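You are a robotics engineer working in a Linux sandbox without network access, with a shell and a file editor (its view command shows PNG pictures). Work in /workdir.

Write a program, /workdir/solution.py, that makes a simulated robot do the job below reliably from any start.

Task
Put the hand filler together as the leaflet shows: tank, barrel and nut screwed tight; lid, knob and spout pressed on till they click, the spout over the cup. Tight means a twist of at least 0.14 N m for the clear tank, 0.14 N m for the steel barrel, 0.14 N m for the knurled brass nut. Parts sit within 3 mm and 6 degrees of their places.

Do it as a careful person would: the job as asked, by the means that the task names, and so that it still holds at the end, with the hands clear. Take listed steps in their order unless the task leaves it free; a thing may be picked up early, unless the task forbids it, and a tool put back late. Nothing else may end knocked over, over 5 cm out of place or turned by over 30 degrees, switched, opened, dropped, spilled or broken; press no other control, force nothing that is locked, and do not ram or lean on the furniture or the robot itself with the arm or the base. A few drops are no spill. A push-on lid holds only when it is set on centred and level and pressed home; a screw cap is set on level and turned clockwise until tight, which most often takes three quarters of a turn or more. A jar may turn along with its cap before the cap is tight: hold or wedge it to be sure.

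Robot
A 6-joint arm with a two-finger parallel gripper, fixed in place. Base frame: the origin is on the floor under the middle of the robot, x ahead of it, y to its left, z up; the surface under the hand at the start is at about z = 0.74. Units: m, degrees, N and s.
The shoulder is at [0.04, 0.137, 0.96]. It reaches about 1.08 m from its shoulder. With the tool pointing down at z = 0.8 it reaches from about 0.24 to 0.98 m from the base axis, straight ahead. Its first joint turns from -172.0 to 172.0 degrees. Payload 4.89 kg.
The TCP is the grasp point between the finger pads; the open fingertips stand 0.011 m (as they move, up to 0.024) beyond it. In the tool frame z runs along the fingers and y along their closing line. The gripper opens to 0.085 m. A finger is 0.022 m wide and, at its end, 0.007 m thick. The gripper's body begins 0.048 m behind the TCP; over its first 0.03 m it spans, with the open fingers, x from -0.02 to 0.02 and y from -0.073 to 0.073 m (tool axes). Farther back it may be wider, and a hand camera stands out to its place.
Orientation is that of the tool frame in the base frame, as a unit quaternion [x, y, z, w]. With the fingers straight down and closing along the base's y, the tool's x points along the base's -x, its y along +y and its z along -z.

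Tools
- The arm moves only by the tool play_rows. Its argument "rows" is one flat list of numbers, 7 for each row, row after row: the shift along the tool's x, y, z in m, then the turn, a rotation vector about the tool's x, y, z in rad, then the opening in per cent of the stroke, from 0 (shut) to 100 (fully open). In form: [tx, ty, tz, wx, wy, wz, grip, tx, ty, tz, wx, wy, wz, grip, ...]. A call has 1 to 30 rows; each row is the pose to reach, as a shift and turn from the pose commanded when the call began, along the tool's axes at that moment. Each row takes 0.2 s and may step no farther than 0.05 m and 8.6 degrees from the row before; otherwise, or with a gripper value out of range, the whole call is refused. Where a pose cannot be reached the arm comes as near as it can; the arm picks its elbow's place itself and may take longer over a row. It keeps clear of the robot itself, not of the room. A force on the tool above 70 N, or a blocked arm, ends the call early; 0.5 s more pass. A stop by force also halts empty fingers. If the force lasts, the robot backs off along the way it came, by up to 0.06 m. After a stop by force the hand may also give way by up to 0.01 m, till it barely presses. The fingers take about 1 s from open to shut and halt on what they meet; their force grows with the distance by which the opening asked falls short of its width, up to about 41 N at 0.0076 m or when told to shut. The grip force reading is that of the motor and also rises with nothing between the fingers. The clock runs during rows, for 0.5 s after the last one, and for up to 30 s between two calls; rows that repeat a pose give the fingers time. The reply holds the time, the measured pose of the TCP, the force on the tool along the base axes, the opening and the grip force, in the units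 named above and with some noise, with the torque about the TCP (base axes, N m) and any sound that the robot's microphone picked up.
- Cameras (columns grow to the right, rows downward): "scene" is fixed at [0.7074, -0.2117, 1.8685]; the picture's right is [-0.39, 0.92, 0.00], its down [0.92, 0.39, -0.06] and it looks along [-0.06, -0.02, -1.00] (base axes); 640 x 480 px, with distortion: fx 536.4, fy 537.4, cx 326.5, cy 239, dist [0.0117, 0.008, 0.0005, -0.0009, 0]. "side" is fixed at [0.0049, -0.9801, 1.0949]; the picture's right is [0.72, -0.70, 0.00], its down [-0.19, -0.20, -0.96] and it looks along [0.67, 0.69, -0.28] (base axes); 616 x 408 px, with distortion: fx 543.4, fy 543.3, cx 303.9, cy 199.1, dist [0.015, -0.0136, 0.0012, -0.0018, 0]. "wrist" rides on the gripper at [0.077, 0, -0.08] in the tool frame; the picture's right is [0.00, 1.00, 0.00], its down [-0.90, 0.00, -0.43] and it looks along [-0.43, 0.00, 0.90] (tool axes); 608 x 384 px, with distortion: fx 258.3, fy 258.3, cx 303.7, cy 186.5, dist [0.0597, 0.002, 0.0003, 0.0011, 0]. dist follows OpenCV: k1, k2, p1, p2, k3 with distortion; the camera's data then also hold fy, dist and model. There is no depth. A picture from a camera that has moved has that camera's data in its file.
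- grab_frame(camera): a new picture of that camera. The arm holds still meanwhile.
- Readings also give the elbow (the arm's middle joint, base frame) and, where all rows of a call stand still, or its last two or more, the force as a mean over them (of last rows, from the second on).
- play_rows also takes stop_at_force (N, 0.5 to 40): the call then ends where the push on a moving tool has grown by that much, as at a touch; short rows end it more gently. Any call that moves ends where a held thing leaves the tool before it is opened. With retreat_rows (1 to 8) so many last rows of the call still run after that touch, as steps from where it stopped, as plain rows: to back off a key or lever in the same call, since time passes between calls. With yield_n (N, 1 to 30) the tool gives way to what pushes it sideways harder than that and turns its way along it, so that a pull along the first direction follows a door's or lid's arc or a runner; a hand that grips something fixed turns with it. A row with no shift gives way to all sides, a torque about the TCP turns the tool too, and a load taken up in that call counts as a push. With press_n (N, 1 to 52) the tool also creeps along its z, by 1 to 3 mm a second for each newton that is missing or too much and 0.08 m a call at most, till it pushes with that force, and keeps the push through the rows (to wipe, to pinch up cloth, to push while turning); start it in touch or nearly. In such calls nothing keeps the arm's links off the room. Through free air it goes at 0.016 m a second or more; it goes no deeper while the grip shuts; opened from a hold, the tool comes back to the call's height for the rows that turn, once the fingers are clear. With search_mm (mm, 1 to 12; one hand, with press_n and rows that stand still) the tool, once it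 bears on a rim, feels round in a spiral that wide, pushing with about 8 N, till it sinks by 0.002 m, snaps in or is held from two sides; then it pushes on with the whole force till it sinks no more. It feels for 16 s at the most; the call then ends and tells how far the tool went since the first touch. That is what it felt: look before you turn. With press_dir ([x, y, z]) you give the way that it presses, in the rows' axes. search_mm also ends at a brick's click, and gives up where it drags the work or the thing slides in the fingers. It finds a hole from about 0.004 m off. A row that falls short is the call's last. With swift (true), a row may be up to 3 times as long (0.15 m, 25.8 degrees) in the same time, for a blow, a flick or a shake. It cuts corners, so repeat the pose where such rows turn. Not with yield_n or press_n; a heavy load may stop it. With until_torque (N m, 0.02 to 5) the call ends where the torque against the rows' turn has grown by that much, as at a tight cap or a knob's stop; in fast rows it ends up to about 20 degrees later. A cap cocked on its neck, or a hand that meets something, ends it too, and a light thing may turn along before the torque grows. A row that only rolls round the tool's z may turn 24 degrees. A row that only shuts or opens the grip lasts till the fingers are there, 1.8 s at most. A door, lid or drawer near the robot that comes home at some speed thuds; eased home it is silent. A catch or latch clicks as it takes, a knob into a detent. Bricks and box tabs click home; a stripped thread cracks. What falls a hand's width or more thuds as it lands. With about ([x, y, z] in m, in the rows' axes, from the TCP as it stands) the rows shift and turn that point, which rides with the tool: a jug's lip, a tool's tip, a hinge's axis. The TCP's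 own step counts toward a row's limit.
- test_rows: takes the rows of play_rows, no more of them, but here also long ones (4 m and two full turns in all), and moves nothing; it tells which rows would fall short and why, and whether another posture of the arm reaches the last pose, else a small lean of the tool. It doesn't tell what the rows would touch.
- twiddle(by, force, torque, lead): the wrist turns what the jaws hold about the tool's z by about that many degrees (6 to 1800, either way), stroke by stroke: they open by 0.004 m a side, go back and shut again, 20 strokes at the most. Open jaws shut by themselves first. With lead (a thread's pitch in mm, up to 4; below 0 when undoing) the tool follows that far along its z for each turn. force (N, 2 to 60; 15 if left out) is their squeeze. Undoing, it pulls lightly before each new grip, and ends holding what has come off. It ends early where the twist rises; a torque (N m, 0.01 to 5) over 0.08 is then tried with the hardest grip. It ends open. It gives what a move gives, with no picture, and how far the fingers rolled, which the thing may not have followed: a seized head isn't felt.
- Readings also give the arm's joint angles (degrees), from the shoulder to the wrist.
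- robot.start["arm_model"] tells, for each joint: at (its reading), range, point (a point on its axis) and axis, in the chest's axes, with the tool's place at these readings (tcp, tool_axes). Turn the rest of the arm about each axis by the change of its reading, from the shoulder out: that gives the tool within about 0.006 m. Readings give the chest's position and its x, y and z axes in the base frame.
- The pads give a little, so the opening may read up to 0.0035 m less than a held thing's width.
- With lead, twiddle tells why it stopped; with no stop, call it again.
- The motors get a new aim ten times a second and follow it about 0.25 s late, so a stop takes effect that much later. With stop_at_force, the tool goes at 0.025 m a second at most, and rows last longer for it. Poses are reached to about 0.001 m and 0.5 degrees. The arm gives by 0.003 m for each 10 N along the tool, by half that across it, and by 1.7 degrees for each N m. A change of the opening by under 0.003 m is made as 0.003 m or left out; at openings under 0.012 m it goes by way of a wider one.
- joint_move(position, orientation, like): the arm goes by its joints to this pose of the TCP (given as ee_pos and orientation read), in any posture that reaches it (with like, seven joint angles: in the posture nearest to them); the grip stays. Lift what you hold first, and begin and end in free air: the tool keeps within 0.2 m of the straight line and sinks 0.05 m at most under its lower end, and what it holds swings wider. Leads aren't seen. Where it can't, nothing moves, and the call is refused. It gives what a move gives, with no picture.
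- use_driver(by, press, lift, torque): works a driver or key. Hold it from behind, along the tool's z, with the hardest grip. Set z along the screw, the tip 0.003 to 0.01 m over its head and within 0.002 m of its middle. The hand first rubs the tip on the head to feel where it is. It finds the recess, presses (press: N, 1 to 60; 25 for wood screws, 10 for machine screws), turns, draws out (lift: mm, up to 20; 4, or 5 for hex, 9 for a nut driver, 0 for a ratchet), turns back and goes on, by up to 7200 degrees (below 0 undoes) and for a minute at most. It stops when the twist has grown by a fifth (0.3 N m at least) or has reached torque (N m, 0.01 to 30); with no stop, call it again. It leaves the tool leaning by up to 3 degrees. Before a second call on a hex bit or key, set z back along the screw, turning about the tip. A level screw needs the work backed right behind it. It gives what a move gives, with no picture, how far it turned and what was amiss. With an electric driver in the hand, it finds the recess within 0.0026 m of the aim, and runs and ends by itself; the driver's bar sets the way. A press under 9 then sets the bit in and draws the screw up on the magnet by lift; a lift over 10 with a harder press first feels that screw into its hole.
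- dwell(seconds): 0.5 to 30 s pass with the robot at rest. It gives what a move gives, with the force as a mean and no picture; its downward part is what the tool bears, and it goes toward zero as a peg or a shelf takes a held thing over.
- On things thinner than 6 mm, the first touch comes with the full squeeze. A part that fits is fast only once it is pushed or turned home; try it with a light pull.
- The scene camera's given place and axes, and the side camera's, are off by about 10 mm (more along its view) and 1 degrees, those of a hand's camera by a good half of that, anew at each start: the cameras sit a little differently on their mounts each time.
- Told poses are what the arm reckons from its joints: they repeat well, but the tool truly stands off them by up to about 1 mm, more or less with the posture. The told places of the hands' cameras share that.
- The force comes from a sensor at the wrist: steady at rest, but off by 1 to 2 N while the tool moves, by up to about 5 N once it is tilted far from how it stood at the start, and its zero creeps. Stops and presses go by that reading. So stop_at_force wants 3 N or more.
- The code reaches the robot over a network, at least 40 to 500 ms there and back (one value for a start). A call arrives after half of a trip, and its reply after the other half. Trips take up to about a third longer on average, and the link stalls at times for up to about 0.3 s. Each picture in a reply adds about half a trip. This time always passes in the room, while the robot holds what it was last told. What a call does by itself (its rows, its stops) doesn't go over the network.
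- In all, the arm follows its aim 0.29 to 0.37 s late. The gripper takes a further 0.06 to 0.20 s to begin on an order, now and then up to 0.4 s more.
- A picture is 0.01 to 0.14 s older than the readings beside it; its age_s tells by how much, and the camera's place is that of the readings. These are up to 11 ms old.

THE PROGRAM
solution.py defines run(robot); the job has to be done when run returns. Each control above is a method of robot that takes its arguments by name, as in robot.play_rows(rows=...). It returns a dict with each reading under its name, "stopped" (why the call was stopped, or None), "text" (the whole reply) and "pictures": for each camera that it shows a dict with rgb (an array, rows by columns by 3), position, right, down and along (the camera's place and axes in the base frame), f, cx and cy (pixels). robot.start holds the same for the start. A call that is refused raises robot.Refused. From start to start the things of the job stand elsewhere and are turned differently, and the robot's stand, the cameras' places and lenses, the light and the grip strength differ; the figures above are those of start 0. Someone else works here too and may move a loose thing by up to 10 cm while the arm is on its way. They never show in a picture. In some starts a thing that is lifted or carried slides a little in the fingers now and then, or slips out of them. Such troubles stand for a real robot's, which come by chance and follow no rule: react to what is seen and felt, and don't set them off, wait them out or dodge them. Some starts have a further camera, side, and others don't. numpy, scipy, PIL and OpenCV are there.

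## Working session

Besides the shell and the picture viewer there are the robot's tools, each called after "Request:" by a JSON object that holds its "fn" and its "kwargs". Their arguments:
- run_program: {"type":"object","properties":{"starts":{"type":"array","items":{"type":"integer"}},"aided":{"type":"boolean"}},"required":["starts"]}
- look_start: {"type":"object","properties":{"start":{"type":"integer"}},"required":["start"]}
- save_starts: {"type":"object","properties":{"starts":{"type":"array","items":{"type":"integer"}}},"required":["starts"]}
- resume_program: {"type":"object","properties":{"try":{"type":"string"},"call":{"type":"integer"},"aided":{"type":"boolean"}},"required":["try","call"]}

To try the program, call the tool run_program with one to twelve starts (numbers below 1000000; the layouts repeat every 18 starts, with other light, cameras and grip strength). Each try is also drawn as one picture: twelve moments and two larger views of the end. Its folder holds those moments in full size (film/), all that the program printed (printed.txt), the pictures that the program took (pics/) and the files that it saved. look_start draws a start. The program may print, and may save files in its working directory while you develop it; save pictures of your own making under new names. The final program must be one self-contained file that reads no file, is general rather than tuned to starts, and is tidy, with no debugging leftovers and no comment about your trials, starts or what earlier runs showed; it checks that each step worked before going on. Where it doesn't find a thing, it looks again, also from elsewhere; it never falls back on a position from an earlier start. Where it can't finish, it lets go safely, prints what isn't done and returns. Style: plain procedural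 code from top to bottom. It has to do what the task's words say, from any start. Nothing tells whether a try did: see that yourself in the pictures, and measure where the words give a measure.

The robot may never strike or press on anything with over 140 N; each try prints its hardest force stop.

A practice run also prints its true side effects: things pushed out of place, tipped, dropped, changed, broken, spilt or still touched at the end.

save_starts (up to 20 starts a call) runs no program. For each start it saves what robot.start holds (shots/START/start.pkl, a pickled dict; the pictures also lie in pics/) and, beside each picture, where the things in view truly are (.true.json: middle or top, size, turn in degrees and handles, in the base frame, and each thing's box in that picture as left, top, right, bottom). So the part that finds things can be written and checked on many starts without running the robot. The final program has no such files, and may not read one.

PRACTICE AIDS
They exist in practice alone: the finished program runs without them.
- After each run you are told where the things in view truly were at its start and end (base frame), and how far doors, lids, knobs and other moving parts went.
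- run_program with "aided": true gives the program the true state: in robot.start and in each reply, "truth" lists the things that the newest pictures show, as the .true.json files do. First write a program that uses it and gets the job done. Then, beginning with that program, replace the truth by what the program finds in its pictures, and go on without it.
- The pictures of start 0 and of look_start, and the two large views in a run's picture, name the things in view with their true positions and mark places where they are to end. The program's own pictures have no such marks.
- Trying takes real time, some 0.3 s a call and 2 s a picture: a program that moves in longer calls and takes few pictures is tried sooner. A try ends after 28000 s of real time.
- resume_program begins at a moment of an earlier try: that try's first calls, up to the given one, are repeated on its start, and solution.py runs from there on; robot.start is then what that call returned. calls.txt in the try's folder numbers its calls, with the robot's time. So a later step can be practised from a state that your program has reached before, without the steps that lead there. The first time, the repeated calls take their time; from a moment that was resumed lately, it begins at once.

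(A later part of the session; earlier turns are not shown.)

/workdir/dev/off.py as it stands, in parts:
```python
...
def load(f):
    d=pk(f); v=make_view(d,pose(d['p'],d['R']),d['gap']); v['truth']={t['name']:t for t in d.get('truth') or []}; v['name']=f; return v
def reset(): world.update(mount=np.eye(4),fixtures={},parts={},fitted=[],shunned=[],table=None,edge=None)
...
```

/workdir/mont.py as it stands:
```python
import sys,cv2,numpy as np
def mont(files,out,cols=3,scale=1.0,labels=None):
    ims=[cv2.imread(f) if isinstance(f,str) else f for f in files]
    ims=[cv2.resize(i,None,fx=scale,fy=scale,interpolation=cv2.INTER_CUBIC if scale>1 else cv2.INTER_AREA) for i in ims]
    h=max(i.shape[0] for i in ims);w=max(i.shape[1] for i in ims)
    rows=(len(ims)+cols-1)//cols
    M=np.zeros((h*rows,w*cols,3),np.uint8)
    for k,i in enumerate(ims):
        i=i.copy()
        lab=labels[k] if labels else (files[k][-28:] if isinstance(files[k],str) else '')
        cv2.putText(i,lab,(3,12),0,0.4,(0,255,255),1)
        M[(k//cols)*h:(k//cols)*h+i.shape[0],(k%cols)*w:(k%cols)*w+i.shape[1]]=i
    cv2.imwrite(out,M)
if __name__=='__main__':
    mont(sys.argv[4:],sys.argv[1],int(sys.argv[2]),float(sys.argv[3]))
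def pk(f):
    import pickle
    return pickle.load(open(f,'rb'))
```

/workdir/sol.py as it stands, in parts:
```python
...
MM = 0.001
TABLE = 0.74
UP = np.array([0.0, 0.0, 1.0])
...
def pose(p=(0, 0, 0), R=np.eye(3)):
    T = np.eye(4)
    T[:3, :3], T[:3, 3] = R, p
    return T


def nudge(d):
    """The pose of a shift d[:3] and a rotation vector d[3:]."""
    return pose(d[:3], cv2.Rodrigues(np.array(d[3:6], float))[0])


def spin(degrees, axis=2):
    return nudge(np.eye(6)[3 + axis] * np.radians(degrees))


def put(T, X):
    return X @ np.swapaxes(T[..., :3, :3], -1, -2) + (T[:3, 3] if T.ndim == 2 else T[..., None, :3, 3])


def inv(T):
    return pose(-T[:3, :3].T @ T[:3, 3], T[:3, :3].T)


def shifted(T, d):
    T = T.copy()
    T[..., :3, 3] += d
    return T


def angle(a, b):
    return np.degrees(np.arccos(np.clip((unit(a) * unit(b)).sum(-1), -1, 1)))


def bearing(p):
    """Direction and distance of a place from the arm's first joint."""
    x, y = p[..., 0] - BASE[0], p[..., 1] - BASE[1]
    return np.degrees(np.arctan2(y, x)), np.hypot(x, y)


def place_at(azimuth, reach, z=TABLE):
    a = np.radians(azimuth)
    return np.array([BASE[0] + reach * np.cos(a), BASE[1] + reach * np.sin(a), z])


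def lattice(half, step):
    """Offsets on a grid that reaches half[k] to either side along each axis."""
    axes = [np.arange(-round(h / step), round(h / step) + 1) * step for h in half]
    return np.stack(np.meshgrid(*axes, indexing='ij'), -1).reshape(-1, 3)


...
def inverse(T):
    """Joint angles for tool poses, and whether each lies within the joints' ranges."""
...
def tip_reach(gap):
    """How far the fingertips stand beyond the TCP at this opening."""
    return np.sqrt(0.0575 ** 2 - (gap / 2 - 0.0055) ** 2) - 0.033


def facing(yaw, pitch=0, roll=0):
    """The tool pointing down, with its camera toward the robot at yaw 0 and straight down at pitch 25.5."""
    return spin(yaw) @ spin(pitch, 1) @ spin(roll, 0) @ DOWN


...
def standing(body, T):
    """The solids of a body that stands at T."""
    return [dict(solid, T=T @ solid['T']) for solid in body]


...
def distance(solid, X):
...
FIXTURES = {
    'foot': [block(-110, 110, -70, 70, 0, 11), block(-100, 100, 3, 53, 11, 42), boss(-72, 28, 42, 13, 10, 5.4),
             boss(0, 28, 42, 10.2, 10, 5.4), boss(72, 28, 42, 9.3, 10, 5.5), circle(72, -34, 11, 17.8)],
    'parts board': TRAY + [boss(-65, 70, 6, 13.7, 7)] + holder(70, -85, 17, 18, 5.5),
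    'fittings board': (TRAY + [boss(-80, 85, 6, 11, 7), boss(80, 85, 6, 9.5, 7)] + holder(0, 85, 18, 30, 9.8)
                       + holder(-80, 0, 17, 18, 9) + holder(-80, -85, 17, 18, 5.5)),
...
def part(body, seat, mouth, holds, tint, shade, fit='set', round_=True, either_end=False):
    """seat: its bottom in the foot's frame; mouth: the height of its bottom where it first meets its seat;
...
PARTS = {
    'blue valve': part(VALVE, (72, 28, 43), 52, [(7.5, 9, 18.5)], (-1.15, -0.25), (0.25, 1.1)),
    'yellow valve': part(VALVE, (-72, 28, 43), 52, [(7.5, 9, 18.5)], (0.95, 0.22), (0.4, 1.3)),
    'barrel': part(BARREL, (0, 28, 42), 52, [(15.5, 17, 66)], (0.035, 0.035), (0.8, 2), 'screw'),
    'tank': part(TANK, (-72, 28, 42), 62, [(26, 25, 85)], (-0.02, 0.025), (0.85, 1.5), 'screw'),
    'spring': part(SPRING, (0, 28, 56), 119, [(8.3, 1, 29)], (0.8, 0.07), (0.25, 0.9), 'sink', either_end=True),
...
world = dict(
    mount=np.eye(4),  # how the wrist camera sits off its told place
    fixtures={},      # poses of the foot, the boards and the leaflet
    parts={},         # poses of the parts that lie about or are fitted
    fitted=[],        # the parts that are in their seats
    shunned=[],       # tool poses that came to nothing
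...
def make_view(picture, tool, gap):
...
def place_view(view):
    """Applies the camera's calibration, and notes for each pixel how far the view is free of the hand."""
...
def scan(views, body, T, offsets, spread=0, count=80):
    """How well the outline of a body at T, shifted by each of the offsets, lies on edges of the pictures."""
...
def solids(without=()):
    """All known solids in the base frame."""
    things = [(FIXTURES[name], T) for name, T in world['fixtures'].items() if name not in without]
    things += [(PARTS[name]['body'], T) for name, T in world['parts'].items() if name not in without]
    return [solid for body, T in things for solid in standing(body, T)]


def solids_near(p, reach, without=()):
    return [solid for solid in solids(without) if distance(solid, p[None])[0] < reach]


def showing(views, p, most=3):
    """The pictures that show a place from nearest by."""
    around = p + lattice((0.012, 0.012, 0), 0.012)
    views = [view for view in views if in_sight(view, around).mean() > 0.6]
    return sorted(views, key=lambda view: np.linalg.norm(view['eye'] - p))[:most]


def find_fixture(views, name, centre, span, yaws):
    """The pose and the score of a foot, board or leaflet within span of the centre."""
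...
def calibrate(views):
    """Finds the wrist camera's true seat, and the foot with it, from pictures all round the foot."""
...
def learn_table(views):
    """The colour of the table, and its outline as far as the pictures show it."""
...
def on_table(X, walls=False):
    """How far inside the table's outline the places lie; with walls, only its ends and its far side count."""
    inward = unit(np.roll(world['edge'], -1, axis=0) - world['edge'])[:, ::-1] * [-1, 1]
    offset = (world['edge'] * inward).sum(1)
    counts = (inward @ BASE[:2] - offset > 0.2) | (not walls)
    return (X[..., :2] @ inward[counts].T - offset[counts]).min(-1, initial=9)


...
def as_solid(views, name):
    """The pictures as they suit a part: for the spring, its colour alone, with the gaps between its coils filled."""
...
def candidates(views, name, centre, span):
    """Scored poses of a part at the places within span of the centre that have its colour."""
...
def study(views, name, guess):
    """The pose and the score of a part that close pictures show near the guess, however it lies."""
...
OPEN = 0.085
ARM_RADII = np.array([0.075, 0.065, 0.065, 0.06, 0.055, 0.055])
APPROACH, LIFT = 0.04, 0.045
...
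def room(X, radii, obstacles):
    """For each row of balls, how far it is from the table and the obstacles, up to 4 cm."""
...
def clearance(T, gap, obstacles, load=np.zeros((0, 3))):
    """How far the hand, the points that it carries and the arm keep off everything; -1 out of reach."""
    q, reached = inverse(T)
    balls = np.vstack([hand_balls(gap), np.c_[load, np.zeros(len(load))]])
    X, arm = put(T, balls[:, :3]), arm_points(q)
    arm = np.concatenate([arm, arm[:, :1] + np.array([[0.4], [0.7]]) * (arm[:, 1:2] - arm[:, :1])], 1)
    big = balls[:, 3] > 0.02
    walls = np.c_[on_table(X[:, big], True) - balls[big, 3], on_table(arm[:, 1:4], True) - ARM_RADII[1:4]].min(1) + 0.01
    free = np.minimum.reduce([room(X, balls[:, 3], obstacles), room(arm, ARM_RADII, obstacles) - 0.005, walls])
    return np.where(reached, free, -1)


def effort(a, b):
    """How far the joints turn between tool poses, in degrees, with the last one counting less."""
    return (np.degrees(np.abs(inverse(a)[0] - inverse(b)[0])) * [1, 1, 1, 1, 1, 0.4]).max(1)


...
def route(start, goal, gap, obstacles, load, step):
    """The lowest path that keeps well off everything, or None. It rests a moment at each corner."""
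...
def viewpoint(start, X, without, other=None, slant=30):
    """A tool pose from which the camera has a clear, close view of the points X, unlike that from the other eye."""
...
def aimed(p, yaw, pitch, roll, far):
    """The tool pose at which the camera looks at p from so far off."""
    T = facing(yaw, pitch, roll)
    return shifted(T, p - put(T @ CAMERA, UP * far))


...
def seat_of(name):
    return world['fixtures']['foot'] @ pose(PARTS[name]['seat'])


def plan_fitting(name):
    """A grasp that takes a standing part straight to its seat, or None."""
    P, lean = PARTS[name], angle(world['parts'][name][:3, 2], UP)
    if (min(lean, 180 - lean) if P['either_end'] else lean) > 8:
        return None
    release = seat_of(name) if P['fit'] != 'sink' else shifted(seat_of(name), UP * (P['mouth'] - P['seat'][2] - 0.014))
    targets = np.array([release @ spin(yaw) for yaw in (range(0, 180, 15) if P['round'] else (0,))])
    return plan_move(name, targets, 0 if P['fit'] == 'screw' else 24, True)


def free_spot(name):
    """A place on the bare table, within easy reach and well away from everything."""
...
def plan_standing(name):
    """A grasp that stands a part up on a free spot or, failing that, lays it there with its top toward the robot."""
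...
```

```bash
cd /workdir && sed -i "s/0 if P\['fit'\] == 'screw' else 24, True/0 if P['fit'] == 'screw' else 12, True/" src/e_planning.py && cat > src/f_motion.py <<'E'


# ---------------------------------------------------------------- moving and looking

class Trouble(Exception):
    """A step did not work; it is worth another look and another try."""


class Stuck(Exception):
    """The job cannot be finished."""


hand = dict(
    robot=None,
    tool=None,    # the measured pose of the TCP
    gap=OPEN,     # the measured opening
    asked=OPEN,   # the opening asked for
    force=None,
    held=None,    # the name of the part in the fingers,
    hold=None,    # the tool's pose in that part's frame,
    width=None,   # and the opening that it kept when it was taken
)


def note(reply):
    hand['tool'] = pose(reply['ee_pos'], Rotation.from_quat(reply['orientation']).as_matrix())
    hand['gap'], hand['force'] = reply['finger_gap'], np.array(reply['force'])
    if hand['held']:
        name = hand['held']
        world['parts'][name] = hand['tool'] @ inv(hand['hold'])
        if hand['gap'] < hand['width'] - 0.005:
            hand['held'] = None
            raise Trouble(f'the {name} left the fingers')
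    return reply


def play(path, **options):
    steps = inv(hand['tool']) @ np.array(path)
    rows = np.c_[steps[:, :3, 3], Rotation.from_matrix(steps[:, :3, :3]).as_rotvec(), np.full(len(steps), hand['asked'] / OPEN * 100)]
    return note(hand['robot'].play_rows(rows=rows.ravel().tolist(), **options))


def set_grip(gap):
    hand['asked'] = min(gap, OPEN)
    return play([hand['tool']] * 2)


def straight(goal, step=0.01, **options):
    """Moves along a straight line; returns whether the tool was stopped on the way."""
    while True:
        start = hand['tool']
        shift, turn = goal[:3, 3] - start[:3, 3], Rotation.from_matrix(start[:3, :3].T @ goal[:3, :3]).as_rotvec()
        n = int(max(np.linalg.norm(shift) / step, np.degrees(np.linalg.norm(turn)) / 5)) + 1
        path = [shifted(start, shift * k / n) @ nudge(np.r_[0, 0, 0, turn * k / n]) for k in range(1, min(n, 28) + 1)]
        if play(path + path[-1:], **options)['stopped']:
            return True
        if n <= 28 or np.linalg.norm(hand['tool'][:3, 3] - path[-1][:3, 3]) > 0.003:
            return False


def load():
    return put(inv(hand['hold']), PARTS[hand['held']]['skin']) if hand['held'] else np.zeros((0, 3))


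def travel(goal, gap=None):
    """Takes the tool, and what it holds, along a free path to the goal."""
    if gap is not None and clearance(hand['tool'][None], gap, solids())[0] < 0.01:
        goal_gap, gap = gap, None
    else:
        goal_gap = gap
    hand['asked'] = hand['asked'] if gap is None else gap
    width = hand['gap'] if gap is None else gap
    path = route(hand['tool'], goal, width, solids((hand['held'],)), load(), 0.022 if hand['held'] else 0.04)
    if path is None:
        world['shunned'].append(goal)
        raise Trouble('no free path')
    for rows in np.array_split(path, len(path) // 25 + 1):
        stopped = play([*rows, rows[-1]])['stopped']
        if stopped or np.abs(hand['tool'] - rows[-1])[:3].max(0) @ [0.1, 0, 0.1, 1] > 0.012:
            world['shunned'].append(goal)
            raise Trouble(f'the arm did not get there: {stopped}')
    if goal_gap is not None and gap is None:
        set_grip(goal_gap)


def look():
    picture = hand['robot'].grab_frame(camera='wrist')['pictures']['wrist']
    return make_view(picture, hand['tool'], hand['gap'])


def overview(azimuth, reach):
    """A picture straight down on the table from well above it."""
    travel(aimed(place_at(azimuth, reach), azimuth - 90, 25.5, 0, 0.38), OPEN)
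    return look()


def close_looks(X, without, slant=30):
    """Two close pictures of the points X, from different sides."""
    views = []
    for _ in range(2):
        T = viewpoint(hand['tool'], X, without, views[0]['eye'] if views else None, slant)
        if T is None:
            break
        travel(T, OPEN)
        views.append(look())
    return views
E
cat > src/g_job.py <<'E'


# ---------------------------------------------------------------- knowing where things are

EASIEST_FIRST = ('cup', 'lid', 'strainer', 'ring', 'nut', 'knob', 'blue valve', 'yellow valve', 'spout', 'tank', 'barrel',
                 'piston', 'spring')
FOUND = 0.14  # the least score of a part that is really there


def find_foot(azimuth):
    """Looks for the foot, first at the given bearing and then to either side."""
    for turn in (0, 22, -22, 44, -44, 66, -66):
        views = [overview(azimuth + turn, 0.67)]
        T, score = find_fixture(views, 'foot', place_at(azimuth + turn, 0.66), 0.2, np.arange(0, 360, 6))
        if score > 0.2:
            views.append(overview(bearing(T[:3, 3])[0] + 9, bearing(T[:3, 3])[1]))
            T, score = find_fixture(views[1:], 'foot', place_at(*bearing(T[:3, 3])), 0.03, np.arange(0, 360, 6))
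        if score > 0.25:
            return T
    raise Stuck('the foot was not found')


def sweep(reach, shift=0):
    azimuth = bearing(world['fixtures']['foot'][:3, 3])[0]
    azimuths = azimuth + shift + np.linspace(35, -50, 8)
    if bearing(hand['tool'][:3, 3])[0] < azimuth - 8:
        azimuths = azimuths[::-1]
    return [overview(a, reach) for a in azimuths]


def find_leaflet(views):
    azimuth, reach = bearing(world['fixtures']['foot'][:3, 3])
    p = place_at(azimuth + 5, reach + 0.16)
    near = sorted(views, key=lambda view: abs(bearing(view['eye'])[0] - azimuth))[:4]
    world['fixtures']['leaflet'] = find_fixture(near, 'leaflet', p, 0.16, azimuth - 90 + np.arange(-45, 45, 3))[0]


def find_boards(views):
    azimuth = bearing(world['fixtures']['foot'][:3, 3])[0]
    for name, side in (('parts board', 29), ('fittings board', -21)):
        p = place_at(azimuth + side, 0.7)
        near = sorted(views, key=lambda view: np.linalg.norm(view['eye'] - p))[:3]
        T, score = find_fixture(near, name, p, 0.28, np.arange(0, 360, 4))
        world['fixtures'].pop(name, None)
        if score > 0.2:
            world['fixtures'][name] = T


def find_parts(views):
    """Notes where the loose parts lie, and returns all likely places of each."""
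    loose = [name for name in EASIEST_FIRST if name not in world['fitted']]
    world['parts'] = {name: world['parts'][name] for name in world['fitted']}
    places = {}
    for name in loose:
        places[name] = [T for T, score in candidates(views, name, world['fixtures']['foot'][:3, 3], 0.76) if score > 0.1]
        if places[name]:
            world['parts'][name] = places[name][0]
    return places


def move_foot(T):
    for name in world['fitted']:
        world['parts'][name] = T @ inv(world['fixtures']['foot']) @ world['parts'][name]
    world['fixtures']['foot'] = T


def check_fixture(views, name, reaches=(4, 3, 2, 1.5, 1.5)):
    """Fits the foot or a board anew; returns whether it is still about where it was."""
    T = world['fixtures'][name]
    others = solids_near(T[:3, 3], 0.25, tuple(FIXTURES))
    T, score = fit(views, FIXTURES[name], T, [0.002, 0.002, 0.001, 0, 0, 0.01], reaches, others=others)
    if score > 0.22 and name == 'foot':
        move_foot(T)
    elif score > 0.22:
        world['fixtures'][name] = T
    return score > 0.22


def get_bearings(start):
    """Finds the foot, calibrates the wrist camera on it, and surveys the table."""
    scene = start['pictures']['scene']
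    eye, along = np.array(scene['position']), np.array(scene['along'])
    world['fixtures']['foot'] = find_foot(bearing(eye + along * (TABLE - eye[2]) / along[2])[0])
    views = sweep(0.68)
    learn_table(views)
    find_leaflet(views)
    foot = world['fixtures']['foot'][:3, 3] + 0.026 * UP
    close = []
    for turn in (0, 20, -20):
        for yaw, pitch, far in ((-110, 0, 0.25), (-35, -10, 0.22), (35, 20, 0.27), (110, 0, 0.22)):
            T = aimed(foot, bearing(foot)[0] + yaw + turn, pitch, 0, far)
            if clearance(T[None], OPEN, solids())[0] > 0.03:
                travel(T, OPEN)
                close.append(look())
        if len(close) > 2 and calibrate(close + showing(views, foot, 2)) > 0.33:
            break
    else:
        raise Stuck('the camera could not be calibrated')
    views = [place_view(view) for view in views]
    find_leaflet(views)
    find_boards(views)
    find_parts(views)


def survey(round_=0):
    """Looks over the whole table again, each round from elsewhere."""
    views = sweep((0.68, 0.52, 0.74)[round_ % 3], (0, -3, 5)[round_ % 3])
    foot = world['fixtures']['foot'][:3, 3]
    near = sorted(views, key=lambda view: np.linalg.norm(view['eye'] - foot))[:3]
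    if not check_fixture(near, 'foot'):
        T, score = find_fixture(near, 'foot', np.r_[foot[:2], TABLE], 0.14, np.arange(0, 360, 5))
        if score > 0.25:
            move_foot(T)
    find_boards(views)
    return find_parts(views)


def examine(name, guess):
    """Looks closely at a part. Returns whether it was there, and whether all around it was as expected."""
    P = PARTS[name]
    world['parts'][name] = guess
    p = put(guess, P['middle'])
    views = close_looks(put(guess, P['skin'][::5]), (name,))
    if not views:
        return False, True
    settled = True
    for other, T in list(world['fixtures'].items()):
        if other != 'leaflet' and distance(standing(FIXTURES[other], T)[0], p[None])[0] < (0.2 if at_seat(name) else 0.06):
            if other == 'foot' or not at_seat(name):
                settled &= check_fixture(views, other)
    for other, T in list(world['parts'].items()):
        if other != name and other not in world['fitted'] and np.linalg.norm(put(T, PARTS[other]['skin']) - p, axis=1).min() < 0.07:
            T, score = study(views, other, T)
            settled &= score > 0.7 * FOUND
            if score > 0.7 * FOUND:
                world['parts'][other] = T
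    T, score = study(views, name, world['parts'][name])
    if score < 2 * FOUND:
        T, score = max([(T, score)] + [study(views, name, T) for T, _ in candidates(views, name, p, 0.12)[:2]], key=lambda f: f[1])
    if score < FOUND:
        del world['parts'][name]
        return False, settled
    world['parts'][name] = T
    if np.linalg.norm(put(T, P['middle']) - p) > 0.04:
        return examine(name, T)
    return True, settled


def locate(name):
    """Finds the exact pose of a part, searching the table if it is not where it was."""
    if name in world['parts'] and all(examine(name, world['parts'][name])):
        return
    for round_ in range(3):
        known = [world['parts'][name]] if name in world['parts'] else []
        for guess in (known + survey(round_)[name])[:3]:
            if examine(name, guess)[0]:
                return
    raise Stuck(f'the {name} was not found')


def off_seat(name):
    """How far a part is beside its seat and above it, and by how many degrees it leans or is turned."""
    P, T = PARTS[name], inv(seat_of(name)) @ world['parts'][name]
    if P['either_end'] and T[2, 2] < 0:
        T = T @ pose(UP * P['height']) @ spin(180, 1)
    middle = put(T, P['middle']) - P['middle']
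    return np.hypot(*middle[:2]), middle[2], max(angle(T[:3, 2], UP), 0 if P['round'] else angle(T[:3, 0], np.eye(3)[0]))


def at_seat(name, above=0.012):
    beside, height, lean = off_seat(name)
    return beside < 0.003 and -0.003 < height < above and lean < 6


# ---------------------------------------------------------------- handling the parts

def pick(name, plan, lift=LIFT):
    """Takes a part with the planned grasp, after a last look at it."""
    P, G = PARTS[name], plan['hold']
    travel(plan['part'] @ G @ pose(-UP * APPROACH), plan['gap'])
    view = look()
    sideways = np.array([1, 1, 0.3, 0, 0, 0]) * MM
    T, score = fit(as_solid([view], name), P['body'], plan['part'], sideways, (3, 2, 1.5, 1.5), P['middle'],
                   solids_near(put(plan['part'], P['middle']), 0.09, (name,)))
    if score < 0.7 * FOUND:
        world['shunned'].append(T @ G)
        raise Trouble(f'the {name} is not where it was')
    straight(T @ G @ pose(-UP * 0.02))
    straight(T @ G, 0.004, stop_at_force=5)
    if np.linalg.norm(hand['tool'][:3, 3] - (T @ G)[:3, 3]) > 0.002:
        world['shunned'].append(T @ G)
        raise Trouble(f'the fingers met something on the way to the {name}')
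    set_grip(0)
    if not -0.0035 < hand['gap'] - plan['width'] < 0.0015:
        world['shunned'].append(T @ G)
        set_grip(max(plan['gap'], hand['gap'] + 0.005))
        raise Trouble(f'the fingers did not close on the {name} as they should')
    hand.update(held=name, hold=G, width=hand['gap'], asked=0)
    if lift:
        straight(shifted(hand['tool'], UP * lift), 0.008)


def check_hold(view):
    """Measures how the held part sits in the fingers, where it may have slid or swung."""
    name, P = hand['held'], PARTS[hand['held']]
    guess, seen = hand['tool'] @ inv(hand['hold']), as_solid([view], name)
    pivot = put(hand['hold'], UP * (tip_reach(hand['gap']) - 0.006))
    T, score = fit(seen, P['body'], guess, [0.7 * MM, 0.1 * MM, 0.5 * MM, 0, 0.01, 0], (3, 2, 1.5, 1.5), pivot, axes=hand['tool'][:3, :3])
    offsets = lattice((0.014, 0, 0.014), 0.002) @ hand['tool'][:3, :3].T
    centre = pose(put(guess, pivot), hand['tool'][:3, :3])
    swung = [centre @ spin(swing, 1) @ inv(centre) @ guess for swing in range(-30, 31, 5)]
    scores = np.array([scan(seen, P['body'], A, offsets, 1) for A in swung])
    fits = [fit(seen, P['body'], shifted(swung[k], offsets[scores[k].argmax()]), [0.002, 0.1 * MM, 0.002, 0, 0.05, 0],
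                (4, 3, 2, 1.5, 1.5), pivot, axes=hand['tool'][:3, :3]) for k in np.argsort(-scores.max(1))[:4]]
    best = max(fits, key=lambda f: f[1])
    slid = best[1] > 1.2 * score + 0.03
    T = best[0] if slid else T
    hand['hold'], world['parts'][name] = inv(T) @ hand['tool'], T
    return slid


def let_go(opening=0.006):
    """Opens the fingers a little and draws them back."""
    hand['held'] = None
    set_grip(hand['gap'] + opening + MM)
    back_off()


def back_off():
    for back in (APPROACH, 0.02):
        goal = hand['tool'] @ pose(-UP * back)
        if inverse(goal)[1][0]:
            return straight(goal)
    return straight(shifted(hand['tool'], UP * 0.02))


def lower(goal):
    """Lowers the held part to the goal, or till it touches; returns how far it stays above the goal."""
    straight(goal, 0.002, stop_at_force=4)
    return hand['tool'][2, 3] - goal[2, 3]


def set_down(target):
    """Puts the held part down on the table."""
    name = hand['held']
    travel(shifted(target @ hand['hold'], UP * 0.02))
    check_hold(look())
    straight(shifted(target @ hand['hold'], UP * 0.008))
    if lower(shifted(target @ hand['hold'], -UP * 0.006)) < 0.0005:
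        lower(shifted(hand['tool'], -UP * 0.01))
    let_go(0.012)
    world['parts'][name] = target


def aim_at_seat(name, turn):
    """Brings the held part just over the mouth of its seat; returns the tool poses there and at the seat."""
    P = PARTS[name]
    rise = UP * (P['mouth'] - P['seat'][2])
    travel(shifted(seat_of(name) @ turn @ hand['hold'], rise + UP * 0.016))
    for _ in range(3):
        view = look()
        if not check_fixture([view], 'foot'):
            raise Trouble('the foot is not where it was')
        if not check_hold(view):
            break
        straight(shifted(seat_of(name) @ turn @ hand['hold'], rise + UP * 0.016))
    goal = seat_of(name) @ turn @ hand['hold']
    return shifted(goal, rise + UP * 0.004), goal


def insert(name, target):
    """Lowers the held part into its seat, as far as it goes with a light touch."""
    P = PARTS[name]
    in_foot = inv(seat_of(name)) @ target
    over, goal = aim_at_seat(name, pose(R=in_foot[:3, :3]))
    allowed = dict(set=0.0025, sink=0.004, press=0.0045, screw=0.0095)[P['fit']]
    goal = shifted(goal, UP * in_foot[2, 3])
    straight(over)
    beyond_goal = 0 if P['fit'] == 'sink' else 0.003
    for k in range(13):
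        aside = (0 if k == 0 else 1.3 if k < 7 else 2.6) * MM * spin(60 * k + 30 * (k > 6))[:3, 0]
        if k:
            straight(shifted(hand['tool'], UP * 0.003))
            straight(shifted(goal, aside + UP * (hand['tool'][2, 3] - goal[2, 3])))
        if lower(shifted(goal, aside - UP * beyond_goal)) - beyond_goal < allowed:
            return
    straight(shifted(over, UP * 0.012))
    raise Trouble(f'the {name} did not go into its seat')


def press_home(hardest=30):
    """Pushes straight down, a little at a time, till it clicks; returns whether it did."""
    start, clicked = hand['tool'], False
    for _ in range(16):
        reply = play([shifted(hand['tool'], -UP * 0.0012)] * 3)
        if clicked or hand['force'][2] > hardest or start[2, 3] - hand['tool'][2, 3] > 0.008:
            break
        clicked = 'heard' in reply['text']
    clicked |= 'heard' in reply['text']
    play([shifted(hand['tool'], UP * 0.0003 * max(hand['force'][2], 0))] * 2)
    return clicked


def screw_tight():
    """Turns the held part till its twist is well over what the task asks; returns whether it got there."""
    name, hand['held'] = hand['held'], None
    for _ in range(2):
        reply = note(hand['robot'].twiddle(by=1200, force=20, torque=0.2, lead=3))
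        hand['asked'] = hand['gap']
        if reply['stopped'] and 'twist' in reply['stopped']:
            break
    world['parts'][name] = seat_of(name)
    back_off()
    return bool(reply['stopped']) and 'torque asked' in reply['stopped']


def press_from_above(name):
    """Presses a part that sits on its seat home with the shut fingertips."""
    top = put(world['parts'][name], UP * (PARTS[name]['height'] + tip_reach(0)))
    T = np.array([pose(top) @ facing(bearing(top)[0] + yaw) for yaw in range(-90, 91, 30)])
    T = T[np.argmax(clearance(T, 0, solids((name,))) - 1e-5 * effort(T, hand['tool']))]
    travel(shifted(T, UP * 0.02), 0)
    lower(shifted(T, -UP * 0.004))
    clicked = press_home(45)
    back_off()
    return clicked


def move_aside(name):
    plan = plan_standing(name)
    if plan:
        pick(name, plan)
        set_down(plan['target'])
    return bool(plan)


def make_room(name):
    """Moves the nearest loose part that keeps the fingers from this one."""
    X = put(world['parts'][name], PARTS[name]['skin'])
    gaps = {other: min(distance(solid, X).min() for solid in standing(PARTS[other]['body'], T))
            for other, T in world['parts'].items() if other != name and other not in world['fitted']}
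    for other in sorted(gaps, key=gaps.get):
        if gaps[other] < 0.06:
            locate(other)
            if move_aside(other):
                return
    raise Trouble(f'there is no way to take the {name}')


def recover():
    """After a step that failed: puts down what is held, and gets the fingers clear."""
    if hand['held']:
        name = hand['held']
        T = world['parts'][name]
        X = put(pose(R=T[:3, :3]), PARTS[name]['skin'])
        set_down(pose(free_spot(name) - UP * X[:, 2].min(), T[:3, :3]))
    elif clearance(hand['tool'][None], hand['gap'], solids())[0] < 0.015:
        back_off()


def fit_part(name):
    """Works on one part till a look shows it fast in its seat."""
    P, fast, world['shunned'] = PARTS[name], False, []
    for _ in range(14):
        try:
            recover()
            locate(name)
            if at_seat(name, 0.0022) and (fast or P['fit'] in ('set', 'sink')):
                world['fitted'].append(name)
                return
            if at_seat(name) and P['fit'] == 'press':
                fast = press_from_above(name)
                continue
            plan = plan_fitting(name)
            if plan is None:
                if not move_aside(name):
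                    make_room(name)
                continue
            started = at_seat(name) and P['fit'] == 'screw'
            pick(name, plan, 0 if started else LIFT)
            if not started:
                insert(name, plan['target'])
            if P['fit'] == 'screw':
                fast = screw_tight()
            else:
                fast = P['fit'] == 'press' and press_home()
                let_go()
                world['parts'][name] = seat_of(name)
        except Trouble as trouble:
            print(f'{name}: {trouble}')
    raise Stuck(f'the {name} could not be fitted')


def run(robot):
    hand['robot'] = robot
    note(robot.start)
    try:
        get_bearings(robot.start)
        for name in PARTS:
            fit_part(name)
            print(f'{name}: fitted')
    except (Stuck, Trouble, robot.Refused) as reason:
        print(f'Stopped: {reason}. Not done:', ', '.join(name for name in PARTS if name not in world['fitted']))
    try:
        recover()
        straight(shifted(hand['tool'], UP * 0.06), 0.03)
    except (Trouble, robot.Refused):
        let_go()
E
cat > dev/hooks.py <<'E'


# ---------------------------------------------------------------- DEV hooks
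import pickle, time, sys, traceback
np.set_printoptions(precision=1, suppress=True, linewidth=220)
TN={'blue valve':'blue valve','yellow valve':'yellow valve','barrel':'steel barrel','tank':'clear tank','spring':'brass spring','strainer':'green strainer','piston':'piston','lid':'black tank lid','nut':'knurled brass nut','ring':'red stop ring','knob':'black palm knob','cup':'orange drip cup','spout':'white spout','foot':'filler foot','parts board':'filler parts board','fittings board':'filler fittings board','leaflet':'hand filler leaflet'}
DEV=dict(truth={},n=0,calls=0,clock=0,depth=0,last=None)
def dlog(*a): print('%4d %5.0f'%(DEV['calls'],DEV['clock']),'  '*DEV['depth'],*a,flush=True)
def terr(n,T=None):
    t=DEV['truth'].get(TN[n])
    if T is None: T=world['parts'].get(n) if n in PARTS else world['fixtures'].get(n)
    if t is None or T is None: return ''
    if n in PARTS: return 'err %s lean %.0f/%s'%((put(T,np.array([0,-0.0255 if n=='spout' else 0,PARTS[n]['height']/2]))-t['centre'])*1000,angle(T[:3,2],UP),t.get('tilt'))
    return 'err %s'%((T[:3,3]-[*t['centre'][:2],.74])*1000)
class Spy:
    def __init__(s,r): s.r=r; s.start=r.start; s.Refused=r.Refused
    def __getattr__(s,k):
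        def f(**kw):
            r=getattr(s.r,k)(**kw); DEV['calls']+=1; DEV['clock']=r.get('clock',DEV['clock']); DEV['last']=r
            if k=='grab_frame':
                DEV['truth']={t['name']:t for t in r.get('truth') or []}; DEV['n']+=1
                d=dict(r['pictures']['wrist'],p=hand['tool'][:3,3],R=hand['tool'][:3,:3],gap=hand['gap'],truth=r.get('truth'),world=world,held=hand['held'],hold=hand['hold'],call=DEV['calls'])
                d['rgb']=cv2.imencode('.png',d['rgb'])[1]
                pickle.dump(d,open('v%03d.pkl'%DEV['n'],'wb'))
            else:
                h=[l for l in r['text'].split('\n') if l.startswith('heard')]
                if r['stopped'] or h or k=='twiddle': dlog('~',k,(r['stopped'] or '')[:110],h or '','F',np.array(r['force']),'gap %.1f'%(r['finger_gap']*1000),r.get('fingers rolled',''))
            return r
        return f
def wrap_(fn,after=None,before=None):
    f=globals()[fn]
    def g(*a,**k):
        if before:
            m=before(*a,**k)
            if m is not None: dlog(fn,m)
        DEV['depth']+=bool(before); t=time.process_time()
        try: r=f(*a,**k)
        finally: DEV['depth']-=bool(before)
        if after:
            m=after(r,*a,**k)
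            if m is not None: dlog(fn,'->',m,'(%.0fs)'%(time.process_time()-t) if time.process_time()-t>6 else '')
        return r
    globals()[fn]=g
def pdesc(p):
    if not p: return 'None'
    T=p['part']@p['hold']; U=p['target']@p['hold']; G=p['hold']
    return 'merit %.1f slant %.0f tilt %.0f>%.0f side %.1f tipz %.1f r %.2f tgt lean %.0f'%(p['merit'],angle(G[:3,2],-UP),angle(T[:3,2],-UP),angle(U[:3,2],-UP),(p['gap']-p['width'])*500,put(G,UP*tip_reach(p['width']))[2]*1000,bearing(T[:3,3])[1],angle(p['target'][:3,2],UP))
wrap_('find_fixture',lambda r,v,n,*a:'%s %.2f %s'%(n,r[1],terr(n,r[0])))
wrap_('calibrate',lambda r,v:'%.2f n=%d %s'%(r,len(v),terr('foot')))
wrap_('find_parts',lambda r,v:' '.join('%s:%d'%(n,len(p)) for n,p in r.items()))
wrap_('study',lambda r,v,n,g:'%s %.2f %s v%d'%(n,r[1],terr(n,r[0]),DEV['n']))
wrap_('survey',None,lambda *a:a)
wrap_('fit_part',None,lambda n:n)
wrap_('locate',lambda r,n:'off seat %.1f %.1f %.1f'%tuple(np.array(off_seat(n))*[1000,1000,1]) if off_seat(n)[0]<.03 else None)
wrap_('plan_fitting',lambda r,n:pdesc(r))
wrap_('plan_standing',lambda r,n:pdesc(r))
wrap_('pick',lambda r,n,*a:'gap %.1f F %s'%(hand['gap']*1000,hand['force']))
wrap_('lower',lambda r,g:'left %.1f F %s'%(r*1000,hand['force']))
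wrap_('press_home',lambda r,*a:'%s F %s'%(r,hand['force']))
_fit=fit
def fit(views,body,T,loose,*a,**k):
    r=_fit(views,body,T,loose,*a,**k); DEV['fit']=r[1]; DEV.setdefault('fits',[]).append(r[1])
    if sys._getframe(1).f_code.co_name=='pick': dlog('prelook %.2f shift %s'%(r[1],(r[0]-T)[:3,3]*1000),terr(sys._getframe(1).f_locals['name'],r[0]),'v%d'%DEV['n'])
    return r
_cf=check_fixture
def check_fixture(v,n,*a):
    T=world['fixtures'][n]; r=_cf(v,n,*a); dlog('check',n,'%.2f'%DEV['fit'],'shift',(world['fixtures'][n]-T)[:3,3]*1000,terr(n)); return r
_ch=check_hold
def check_hold(v):
    G=hand['hold']; DEV['fits']=[]; e=terr(hand['held']); r=_ch(v); D=inv(hand['hold'])@G
    m=PARTS[hand['held']]['middle']
    dlog('hold',r,np.round(DEV['fits'],2).tolist(),'shift',(put(inv(hand['hold']),m)-put(inv(G),m))*1000,'swing %.1f'%np.degrees(Rotation.from_matrix(D[:3,:3]).as_rotvec()[1]),e,'=>',terr(hand['held']),'v%d'%DEV['n']); return r
_run=run
def run(robot):
    try: _run(Spy(robot))
    except Exception: print(traceback.format_exc()[-1500:])
    print('END calls',DEV['calls'],'clock',DEV['clock'],'cpu %.0f'%time.process_time(),'fitted',len(world['fitted']))
E
cat > bld.sh <<'E'
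#!/bin/sh
# ./bld.sh        -> sol.py (plain) and solution.py (with dev hooks);  ./bld.sh final -> plain solution.py
cd /workdir; cat src/[a-z]_*.py > sol.py
if [ "$1" = final ]; then cp sol.py solution.py; else cat sol.py dev/hooks.py > solution.py; fi
E
python - <<'E'
s=open('/workdir/src/e_planning.py').read()
s=s.replace("""    big = balls[:, 3] > 0.02
    walls = np.c_[on_table(X[:, big], True) - balls[big, 3], on_table(arm[:, 1:4], True) - ARM_RADII[1:4]].min(1) + 0.01
    free = np.minimum.reduce([room(X, balls[:, 3], obstacles), room(arm, ARM_RADII, obstacles) - 0.005, walls])
""","""    free = np.minimum(room(X, balls[:, 3], obstacles), room(arm, ARM_RADII, obstacles) - 0.005)
    if world['edge'] is not None:
        big = balls[:, 3] > 0.02
        walls = np.c_[on_table(X[:, big], True) - balls[big, 3], on_table(arm[:, 1:4], True) - ARM_RADII[1:4]]
        free = np.minimum(free, walls.min(1) + 0.01)
""")
open('/workdir/src/e_planning.py','w').write(s)
s=open('/workdir/dev/off.py').read()
s=s.replace("    d=pk(f); v=","    d=pk(f)\n    if d['rgb'].ndim<3: d['rgb']=cv2.imdecode(d['rgb'],1)\n    v=").replace("v['name']=f; return v","v['name']=f; v['d']=d; return v")
open('/workdir/dev/off.py','w').write(s)
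E
./bld.sh; python -c "import solution"; df -h /workdir | tail -1; du -sh runs
```

```text
/dev/vda        252G  2.5G   79G   4% /
958M	runs
```

Request:
{"fn": "run_program", "kwargs": {"starts": [10], "aided": true}}

```text
start 10: the program ran to its end; ended at 730 s after 286 calls; force stops 0; side effects: none; picture: runs/019_start10/film.png
truly, at the start (base frame, m): filler foot middle [0.584, -0.194, 0.766], turned 5.0 degrees; yellow valve middle [0.516, 0.084, 0.755], turned -40.0 degrees; blue valve middle [0.507, -0.572, 0.755], turned -2.0 degrees; green strainer middle [0.739, 0.085, 0.776], turned 16.0 degrees; brass spring middle [0.756, -0.61, 0.765], turned -58.0 degrees; piston middle [0.724, -0.479, 0.789], turned -92.0 degrees; red stop ring middle [0.64, -0.62, 0.746], turned -48.0 degrees; orange drip cup middle [0.649, 0.008, 0.764], turned -126.0 degrees; clear tank middle [0.715, 0.156, 0.788], turned -94.0 degrees; black tank lid middle [0.588, 0.105, 0.759], turned -62.0 degrees; steel barrel middle [0.741, -0.434, 0.763], turned -176.0 degrees; knurled brass nut middle [0.474, -0.372, 0.748], turned -153.0 degrees; black palm knob middle [0.562, -0.52, 0.757], turned 113.0 degrees; white spout middle [0.695, -0.558, 0.768], turned -92.0 degrees; filler fittings board middle [0.639, -0.475, 0.755], turned -92.0 degrees
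truly, at the end (base frame, m): filler foot middle [0.584, -0.194, 0.766], turned 5.0 degrees; yellow valve middle [0.51, -0.173, 0.792], turned -66.0 degrees; blue valve middle [0.653, -0.159, 0.792], turned 31.0 degrees; green strainer middle [0.739, 0.085, 0.776], turned 16.0 degrees; brass spring middle [0.756, -0.61, 0.765], turned -58.0 degrees; piston middle [0.724, -0.479, 0.789], turned -92.0 degrees; red stop ring middle [0.64, -0.62, 0.746], turned -48.0 degrees; orange drip cup middle [0.649, 0.008, 0.764], turned -126.0 degrees; clear tank middle [0.715, 0.156, 0.788], turned -94.0 degrees; black tank lid middle [0.588, 0.105, 0.759], turned -62.0 degrees; steel barrel middle [0.372, -0.469, 0.778], turned 93.0 degrees; knurled brass nut middle [0.474, -0.372, 0.748], turned -153.0 degrees; black palm knob middle [0.562, -0.52, 0.757], turned 113.0 degrees; white spout middle [0.695, -0.558, 0.768], turned -92.0 degrees; filler parts board middle [0.641, 0.095, 0.749], turned -94.0 degrees; filler fittings board middle [0.639, -0.475, 0.755], turned -92.0 degrees
] err [173.4 293.2  11.4] lean 75/0 v76
barrel: the fingers did not close on the barrel as they should
 259   639    check foot 0.55 shift [-0.1 -0.1  0.1] err [ 0.4 -0.3  0.1]
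 259   639    study -> barrel 0.18 err [168.2 291.2   3.9] lean 90/0 v78 
 259   639    study -> barrel 0.17 err [237.7 307.5  19.5] lean 90/0 v78 
 259   639    study -> barrel 0.18 err [166.6 303.1  21.5] lean 89/0 v78 
 259   639    plan_fitting -> None 
 259   639    plan_standing -> None 
barrel: there is no way to take the barrel
 263   652    check foot 0.45 shift [ 0.6 -0.1 -0.2] err [ 1.  -0.4 -0.2]
 263   652    study -> barrel 0.16 err [162.9 288.9   9.1] lean 120/0 v80 
 263   652    study -> barrel 0.15 err [167.4 288.7  13.3] lean 90/0 v80 
 263   652    study -> barrel 0.16 err [241.5 294.2  13.4] lean 77/0 v80 
 263   652    plan_fitting -> None 
 263   652    plan_standing -> merit 1.2 slant 90 tilt 30>1 side 7.5 tipz 28.6 r 0.51 tgt lean 91 
 267   670    prelook 0.14 shift [-0.1  0.8 -0. ] err [162.8 289.7   9.1] lean 120/0 v81
barrel: the fingers did not close on the barrel as they should
 276   688    check foot 0.58 shift [-0.5  0.1  0.6] err [ 0.5 -0.3  0.4]
 276   688    study -> barrel 0.21 err [162.7 289.6   3. ] lean 91/0 v83 
 276   688    study -> barrel 0.16 err [171.4 306.7  14.2] lean 119/0 v83 
 276   688    study -> barrel 0.17 err [237.1 297.3  13.4] lean 59/0 v83 
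 276   688    plan_fitting -> None 
 276   688    plan_standing -> None 
barrel: there is no way to take the barrel
 280   700    check foot 0.58 shift [-0.1  0.2 -0.3] err [ 0.3 -0.1  0.1]
 280   700    study -> barrel 0.23 err [171.7 289.5  -2.7] lean 76/0 v85 
 280   700    study -> barrel 0.13 err [227.3 310.2  21.1] lean 93/0 v85 
 280   700    study -> barrel 0.14 err [166.8 304.6  21.3] lean 90/0 v85 
 280   700    plan_fitting -> None 
 280   700    plan_standing -> None 
barrel: there is no way to take the barrel
 285   717    check foot 0.47 shift [0.6 0.1 0.2] err [ 0.9 -0.   0.4]
 285   717    study -> barrel 0.21 err [172.1 291.5   3.9] lean 76/0 v87 
 285   717    study -> barrel 0.17 err [173.5 297.9  17.1] lean 92/0 v87 
 285   717    study -> barrel 0.14 err [239.5 302.8  17.3] lean 91/0 v87 
 285   717    plan_fitting -> None 
 285   717    plan_standing -> None 
barrel: there is no way to take the barrel
Stopped: the barrel could not be fitted. Not done: barrel, tank, spring, strainer, piston, lid, nut, ring, knob, cup, spout
END calls 286 clock 729.8 cpu 194 fitted 2
```

```bash
cd /workdir && head -90 runs/019_start10/printed.txt | cut -c1-220
```

```text
   2     5  find_fixture -> foot 0.50 err [ 6.4 -0.7 -0. ] 
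   4     8  find_fixture -> foot 0.56 err [ 3.6  2.  -0. ] 
  20    26  find_fixture -> leaflet 0.59  
  29    44  calibrate -> 0.57 n=6 err [ 0.7  0.  -0.2] 
  29    44  find_fixture -> leaflet 0.58 err [-94.7   0.5   0. ] 
  29    44  find_fixture -> parts board 0.41  
  29    44  find_fixture -> fittings board 0.52 err [ 0.5 -0.6  0. ] 
  29    44  find_parts -> cup:1 lid:1 strainer:1 ring:1 nut:2 knob:3 blue valve:1 yellow valve:2 spout:4 tank:4 barrel:5 piston:5 spring:1 (13s)
  29    44  fit_part blue valve
  33    77    check fittings board 0.52 shift [ 0.1 -0.6  0.1] err [ 0.6 -1.2  0.1]
  33    77    study -> knob 0.53 err [ 0.4 -1.2 -0.5] lean 1/0 v16 
  33    77    study -> blue valve 0.39 err [-0.1 -0.5  0.7] lean 1/0 v16 
  33    77    plan_fitting -> merit 3.5 slant 0 tilt 1>0 side 7.5 tipz 11.7 r 0.73 tgt lean 0 
  35    83    prelook 0.55 shift [ 0.1 -0.2  0. ] err [-0.1 -0.7  0.7] lean 1/0 v17
  39    90    pick -> gap 14.7 F [-0.2 -0.5 -0.1] 
  42    98    check foot 0.57 shift [ 0.5 -0.4  0.1] err [ 1.1 -0.3 -0.1]
  42    98    hold True [0.21, 0.29, 0.4, 0.35, 0.37] shift [-5.   0.   5.5] swing 10.0 err [ 0.1 -0.2 -0.7] lean 0/1 => err [ 4.6 -2.3 -6.2] lean 10/1 v18
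  44   100    check foot 0.55 shift [-0.1 -0.1 -0.1] err [ 1.  -0.4 -0.2]
  44   100    hold False [0.36, 0.3, 0.32, 0.34, 0.31] shift [ 0. -0.  0.] swing 0.0 err [ 5.3 -2.7 -5.2] lean 0/10 => err [ 5.3 -2.7 -5.2] lean 0/10 v19
  46   104    ~ play_rows stopped in row 7: the force on the tool changed by as much as was asked; the commanded pose now lies on the ro  F [-0.4 -0.4  0.7] gap 14.7 
  46   104    lower -> left 7.6 F [-0.4 -0.4  0.7] 
  49   108    ~ play_rows stopped in row 4: the force on the tool changed by as much as was asked; the commanded pose now lies on the ro  F [ 0.3 -0.9  0.6] gap 14.7 
  49   108    lower -> left 7.5 F [ 0.3 -0.9  0.6] 
  52   112    ~ play_rows stopped in row 4: the force on the tool changed by as much as was asked; the commanded pose now lies on the ro  F [-0.3 -0.2  0.2] gap 14.7 
  52   112    lower -> left 7.7 F [-0.3 -0.2  0.2] 
  55   115    ~ play_rows stopped in row 4: the force on the tool changed by as much as was asked; the commanded pose now lies on the ro  F [ 0.2 -0.6  0.6] gap 14.7 
  55   115    lower -> left 7.4 F [ 0.2 -0.6  0.6] 
  58   119    ~ play_rows stopped in row 4: the force on the tool changed by as much as was asked; the commanded pose now lies on the ro  F [ 0.  -0.4  0.7] gap 14.7 
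  58   119    lower -> left 7.6 F [ 0.  -0.4  0.7] 
  61   123    ~ play_rows stopped in row 5: the force on the tool changed by as much as was asked; the commanded pose now lies on the ro  F [ 0.6 -0.8  0.7] gap 14.7 
  61   123    lower -> left 6.4 F [ 0.6 -0.8  0.7] 
  64   127    ~ play_rows stopped in row 4: the force on the tool changed by as much as was asked; the commanded pose now lies on the ro  F [ 0.9 -1.   0.8] gap 14.7 
  64   127    lower -> left 6.7 F [ 0.9 -1.   0.8] 
  67   131    ~ play_rows stopped in row 4: the force on the tool changed by as much as was asked; the commanded pose now lies on the ro  F [ 0.1 -0.5  0.4] gap 14.7 
  67   131    lower -> left 7.6 F [ 0.1 -0.5  0.4] 
  70   134    ~ play_rows stopped in row 4: the force on the tool changed by as much as was asked; the commanded pose now lies on the ro  F [ 0.1 -0.7  0.3] gap 14.7 
  70   134    lower -> left 7.5 F [ 0.1 -0.7  0.3] 
  73   138    ~ play_rows stopped in row 4: the force on the tool changed by as much as was asked; the commanded pose now lies on the ro  F [-0.1 -0.5  0.5] gap 14.7 
  73   138    lower -> left 7.5 F [-0.1 -0.5  0.5] 
  76   142    ~ play_rows stopped in row 5: the force on the tool changed by as much as was asked; the commanded pose now lies on the ro  F [ 0.7 -0.5  0.7] gap 14.7 
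  76   142    lower -> left 6.8 F [ 0.7 -0.5  0.7] 
  79   146    ~ play_rows stopped in row 6: the force on the tool changed by as much as was asked; the commanded pose now lies on the ro  F [ 0.8 -0.9 -0.1] gap 14.7 
  79   146    lower -> left 5.3 F [ 0.8 -0.9 -0.1] 
  85   156    check foot 0.51 shift [-0.2  0.5  0.7] err [0.7 0.1 0.5]
  85   156    study -> blue valve 0.39 err [ 0.6 -0.4  0.4] lean 0/0 v21 
  85   156    locate -> off seat 0.4 -0.5 0.4 
blue valve: fitted
  85   156  fit_part yellow valve
  89   167    check parts board 0.47 shift [ 0.6 -0.6 -0.1] err [ 1.   0.5 -0.1]
  89   167    study -> lid 0.38 err [-0.4 -0.2  0.2] lean 1/0 v23 
  89   167    study -> yellow valve 0.56 err [0.8 0.1 1.2] lean 1/0 v23 
  89   167    plan_fitting -> merit 3.3 slant 0 tilt 1>0 side 7.5 tipz 11.7 r 0.46 tgt lean 0 
  91   174    prelook 0.62 shift [-0.  -0.2 -0. ] err [ 0.8 -0.1  1.2] lean 1/0 v24
  95   181    pick -> gap 14.7 F [ 0.3 -0.7 -0.1] 
  97   186    check foot 0.59 shift [-0.1 -0.4 -0.4] err [ 0.6 -0.3  0.1]
  97   186    hold False [0.28, 0.35, 0.31, 0.37, 0.31] shift [0. 0. 0.] swing 0.0 err [ 1.  -1.3  0.3] lean 0/1 => err [ 1.  -1.3  0.3] lean 0/1 v25
  99   190    ~ play_rows stopped in row 8: the force on the tool changed by as much as was asked; the commanded pose now lies on the ro  F [ 0.1 -1.   0.3] gap 14.7 
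  99   190    lower -> left 3.8 F [ 0.1 -1.   0.3] 
 105   201    check foot 0.57 shift [-0.2  0.3  0.1] err [ 0.4 -0.   0.2]
 105   201    study -> yellow valve 0.52 err [ 0.3 -0.5  1.1] lean 1/0 v27 
 105   201    locate -> off seat 0.9 0.5 0.7 
yellow valve: fitted
 105   201  fit_part barrel
 110   215    check fittings board 0.53 shift [0.2 0.5 0.5] err [ 0.8 -0.8  0.6]
 110   215    study -> piston 0.27 err [ 0.6 -0.4  0.7] lean 0/0 v29 
 110   215    study -> barrel 0.50 err [ 0.6 -0.1  1.2] lean 89/89 v29 
 110   215    plan_fitting -> None 
 110   215    plan_standing -> merit 8.1 slant 90 tilt 1>1 side 7.5 tipz 54.4 r 0.82 tgt lean 91 
 112   222    prelook 0.50 shift [ 0.4  0.1 -0. ] err [ 0.9 -0.   1.2] lean 89/89 v30
 116   229    ~ play_rows stopped in row 5: the held thing left the tool; the commanded pose is now the measured one  F [-0.2 -0.2 -0.2] gap 0.0 
barrel: the barrel left the fingers
 121   239    check fittings board 0.56 shift [-0.4  0.1 -0.3] err [ 0.5 -0.6  0.3]
 121   239    study -> piston 0.31 err [ 0.7 -0.4  1.2] lean 1/0 v32 
 121   239    study -> barrel 0.11 err [-0.3 -8.8 24.8] lean 106/90 v32 
 121   239    study -> barrel 0.45 err [-0.1 -0.   0.7] lean 90/90 v32 
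 121   239    study -> barrel 0.15 err [81.6 90.  17.4] lean 165/90 v32 
 121   239    plan_fitting -> None 
 121   239    plan_standing -> merit 8.4 slant 90 tilt 0>1 side 7.5 tipz 54.4 r 0.82 tgt lean 91 
 123   253    prelook 0.53 shift [ 0.8 -0.1  0. ] err [ 0.7 -0.1  0.7] lean 90/90 v33
 127   261    pick -> gap 30.1 F [ 0.3 -0.8 -3.3] 
 130   271    hold False [0.33, 0.33, 0.38, 0.37, 0.24] shift [ 0.1 -0.   0. ] swing -0.0 err [-0.5 -0.3  1.3] lean 91/90 => err [-0.4 -0.2  1.2] lean 91/90 v34
 132   274    ~ play_rows stopped in row 6: the force on the tool changed by as much as was asked; the commanded pose now lies on the ro  F [ 0.  -0.7 -2.2] gap 30.1 
 132   274    lower -> left 7.2 F [ 0.  -0.7 -2.2] 
 138   285    study -> barrel 0.49 err [ 0.1 -0.5  1.7] lean 91/91 v36 
 138   285    plan_fitting -> None 
 138   285    plan_standing -> merit -5.4 slant 55 tilt 36>55 side 7.5 tipz 34.0 r 0.56 tgt lean 0 
 141   295    prelook 0.38 shift [-0.5  0.2 -0. ] err [-0.4 -0.3  1.7] lean 91/91 v37
 145   303    pick -> gap 30.1 F [-0.4 -0.4 -3.3] 
 148   312    hold True [0.23, 0.38, 0.25, 0.28, 0.29] shift [-0.9  0.   0.1] swing 4.1 err [-0.6  1.2 -0.1] lean 0/0 => err [-0.4  0.6  0.5] lean 4/0 v38
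 150   315    lower -> left 22.3 F [-0.5 -0.9 -1.5] 
```

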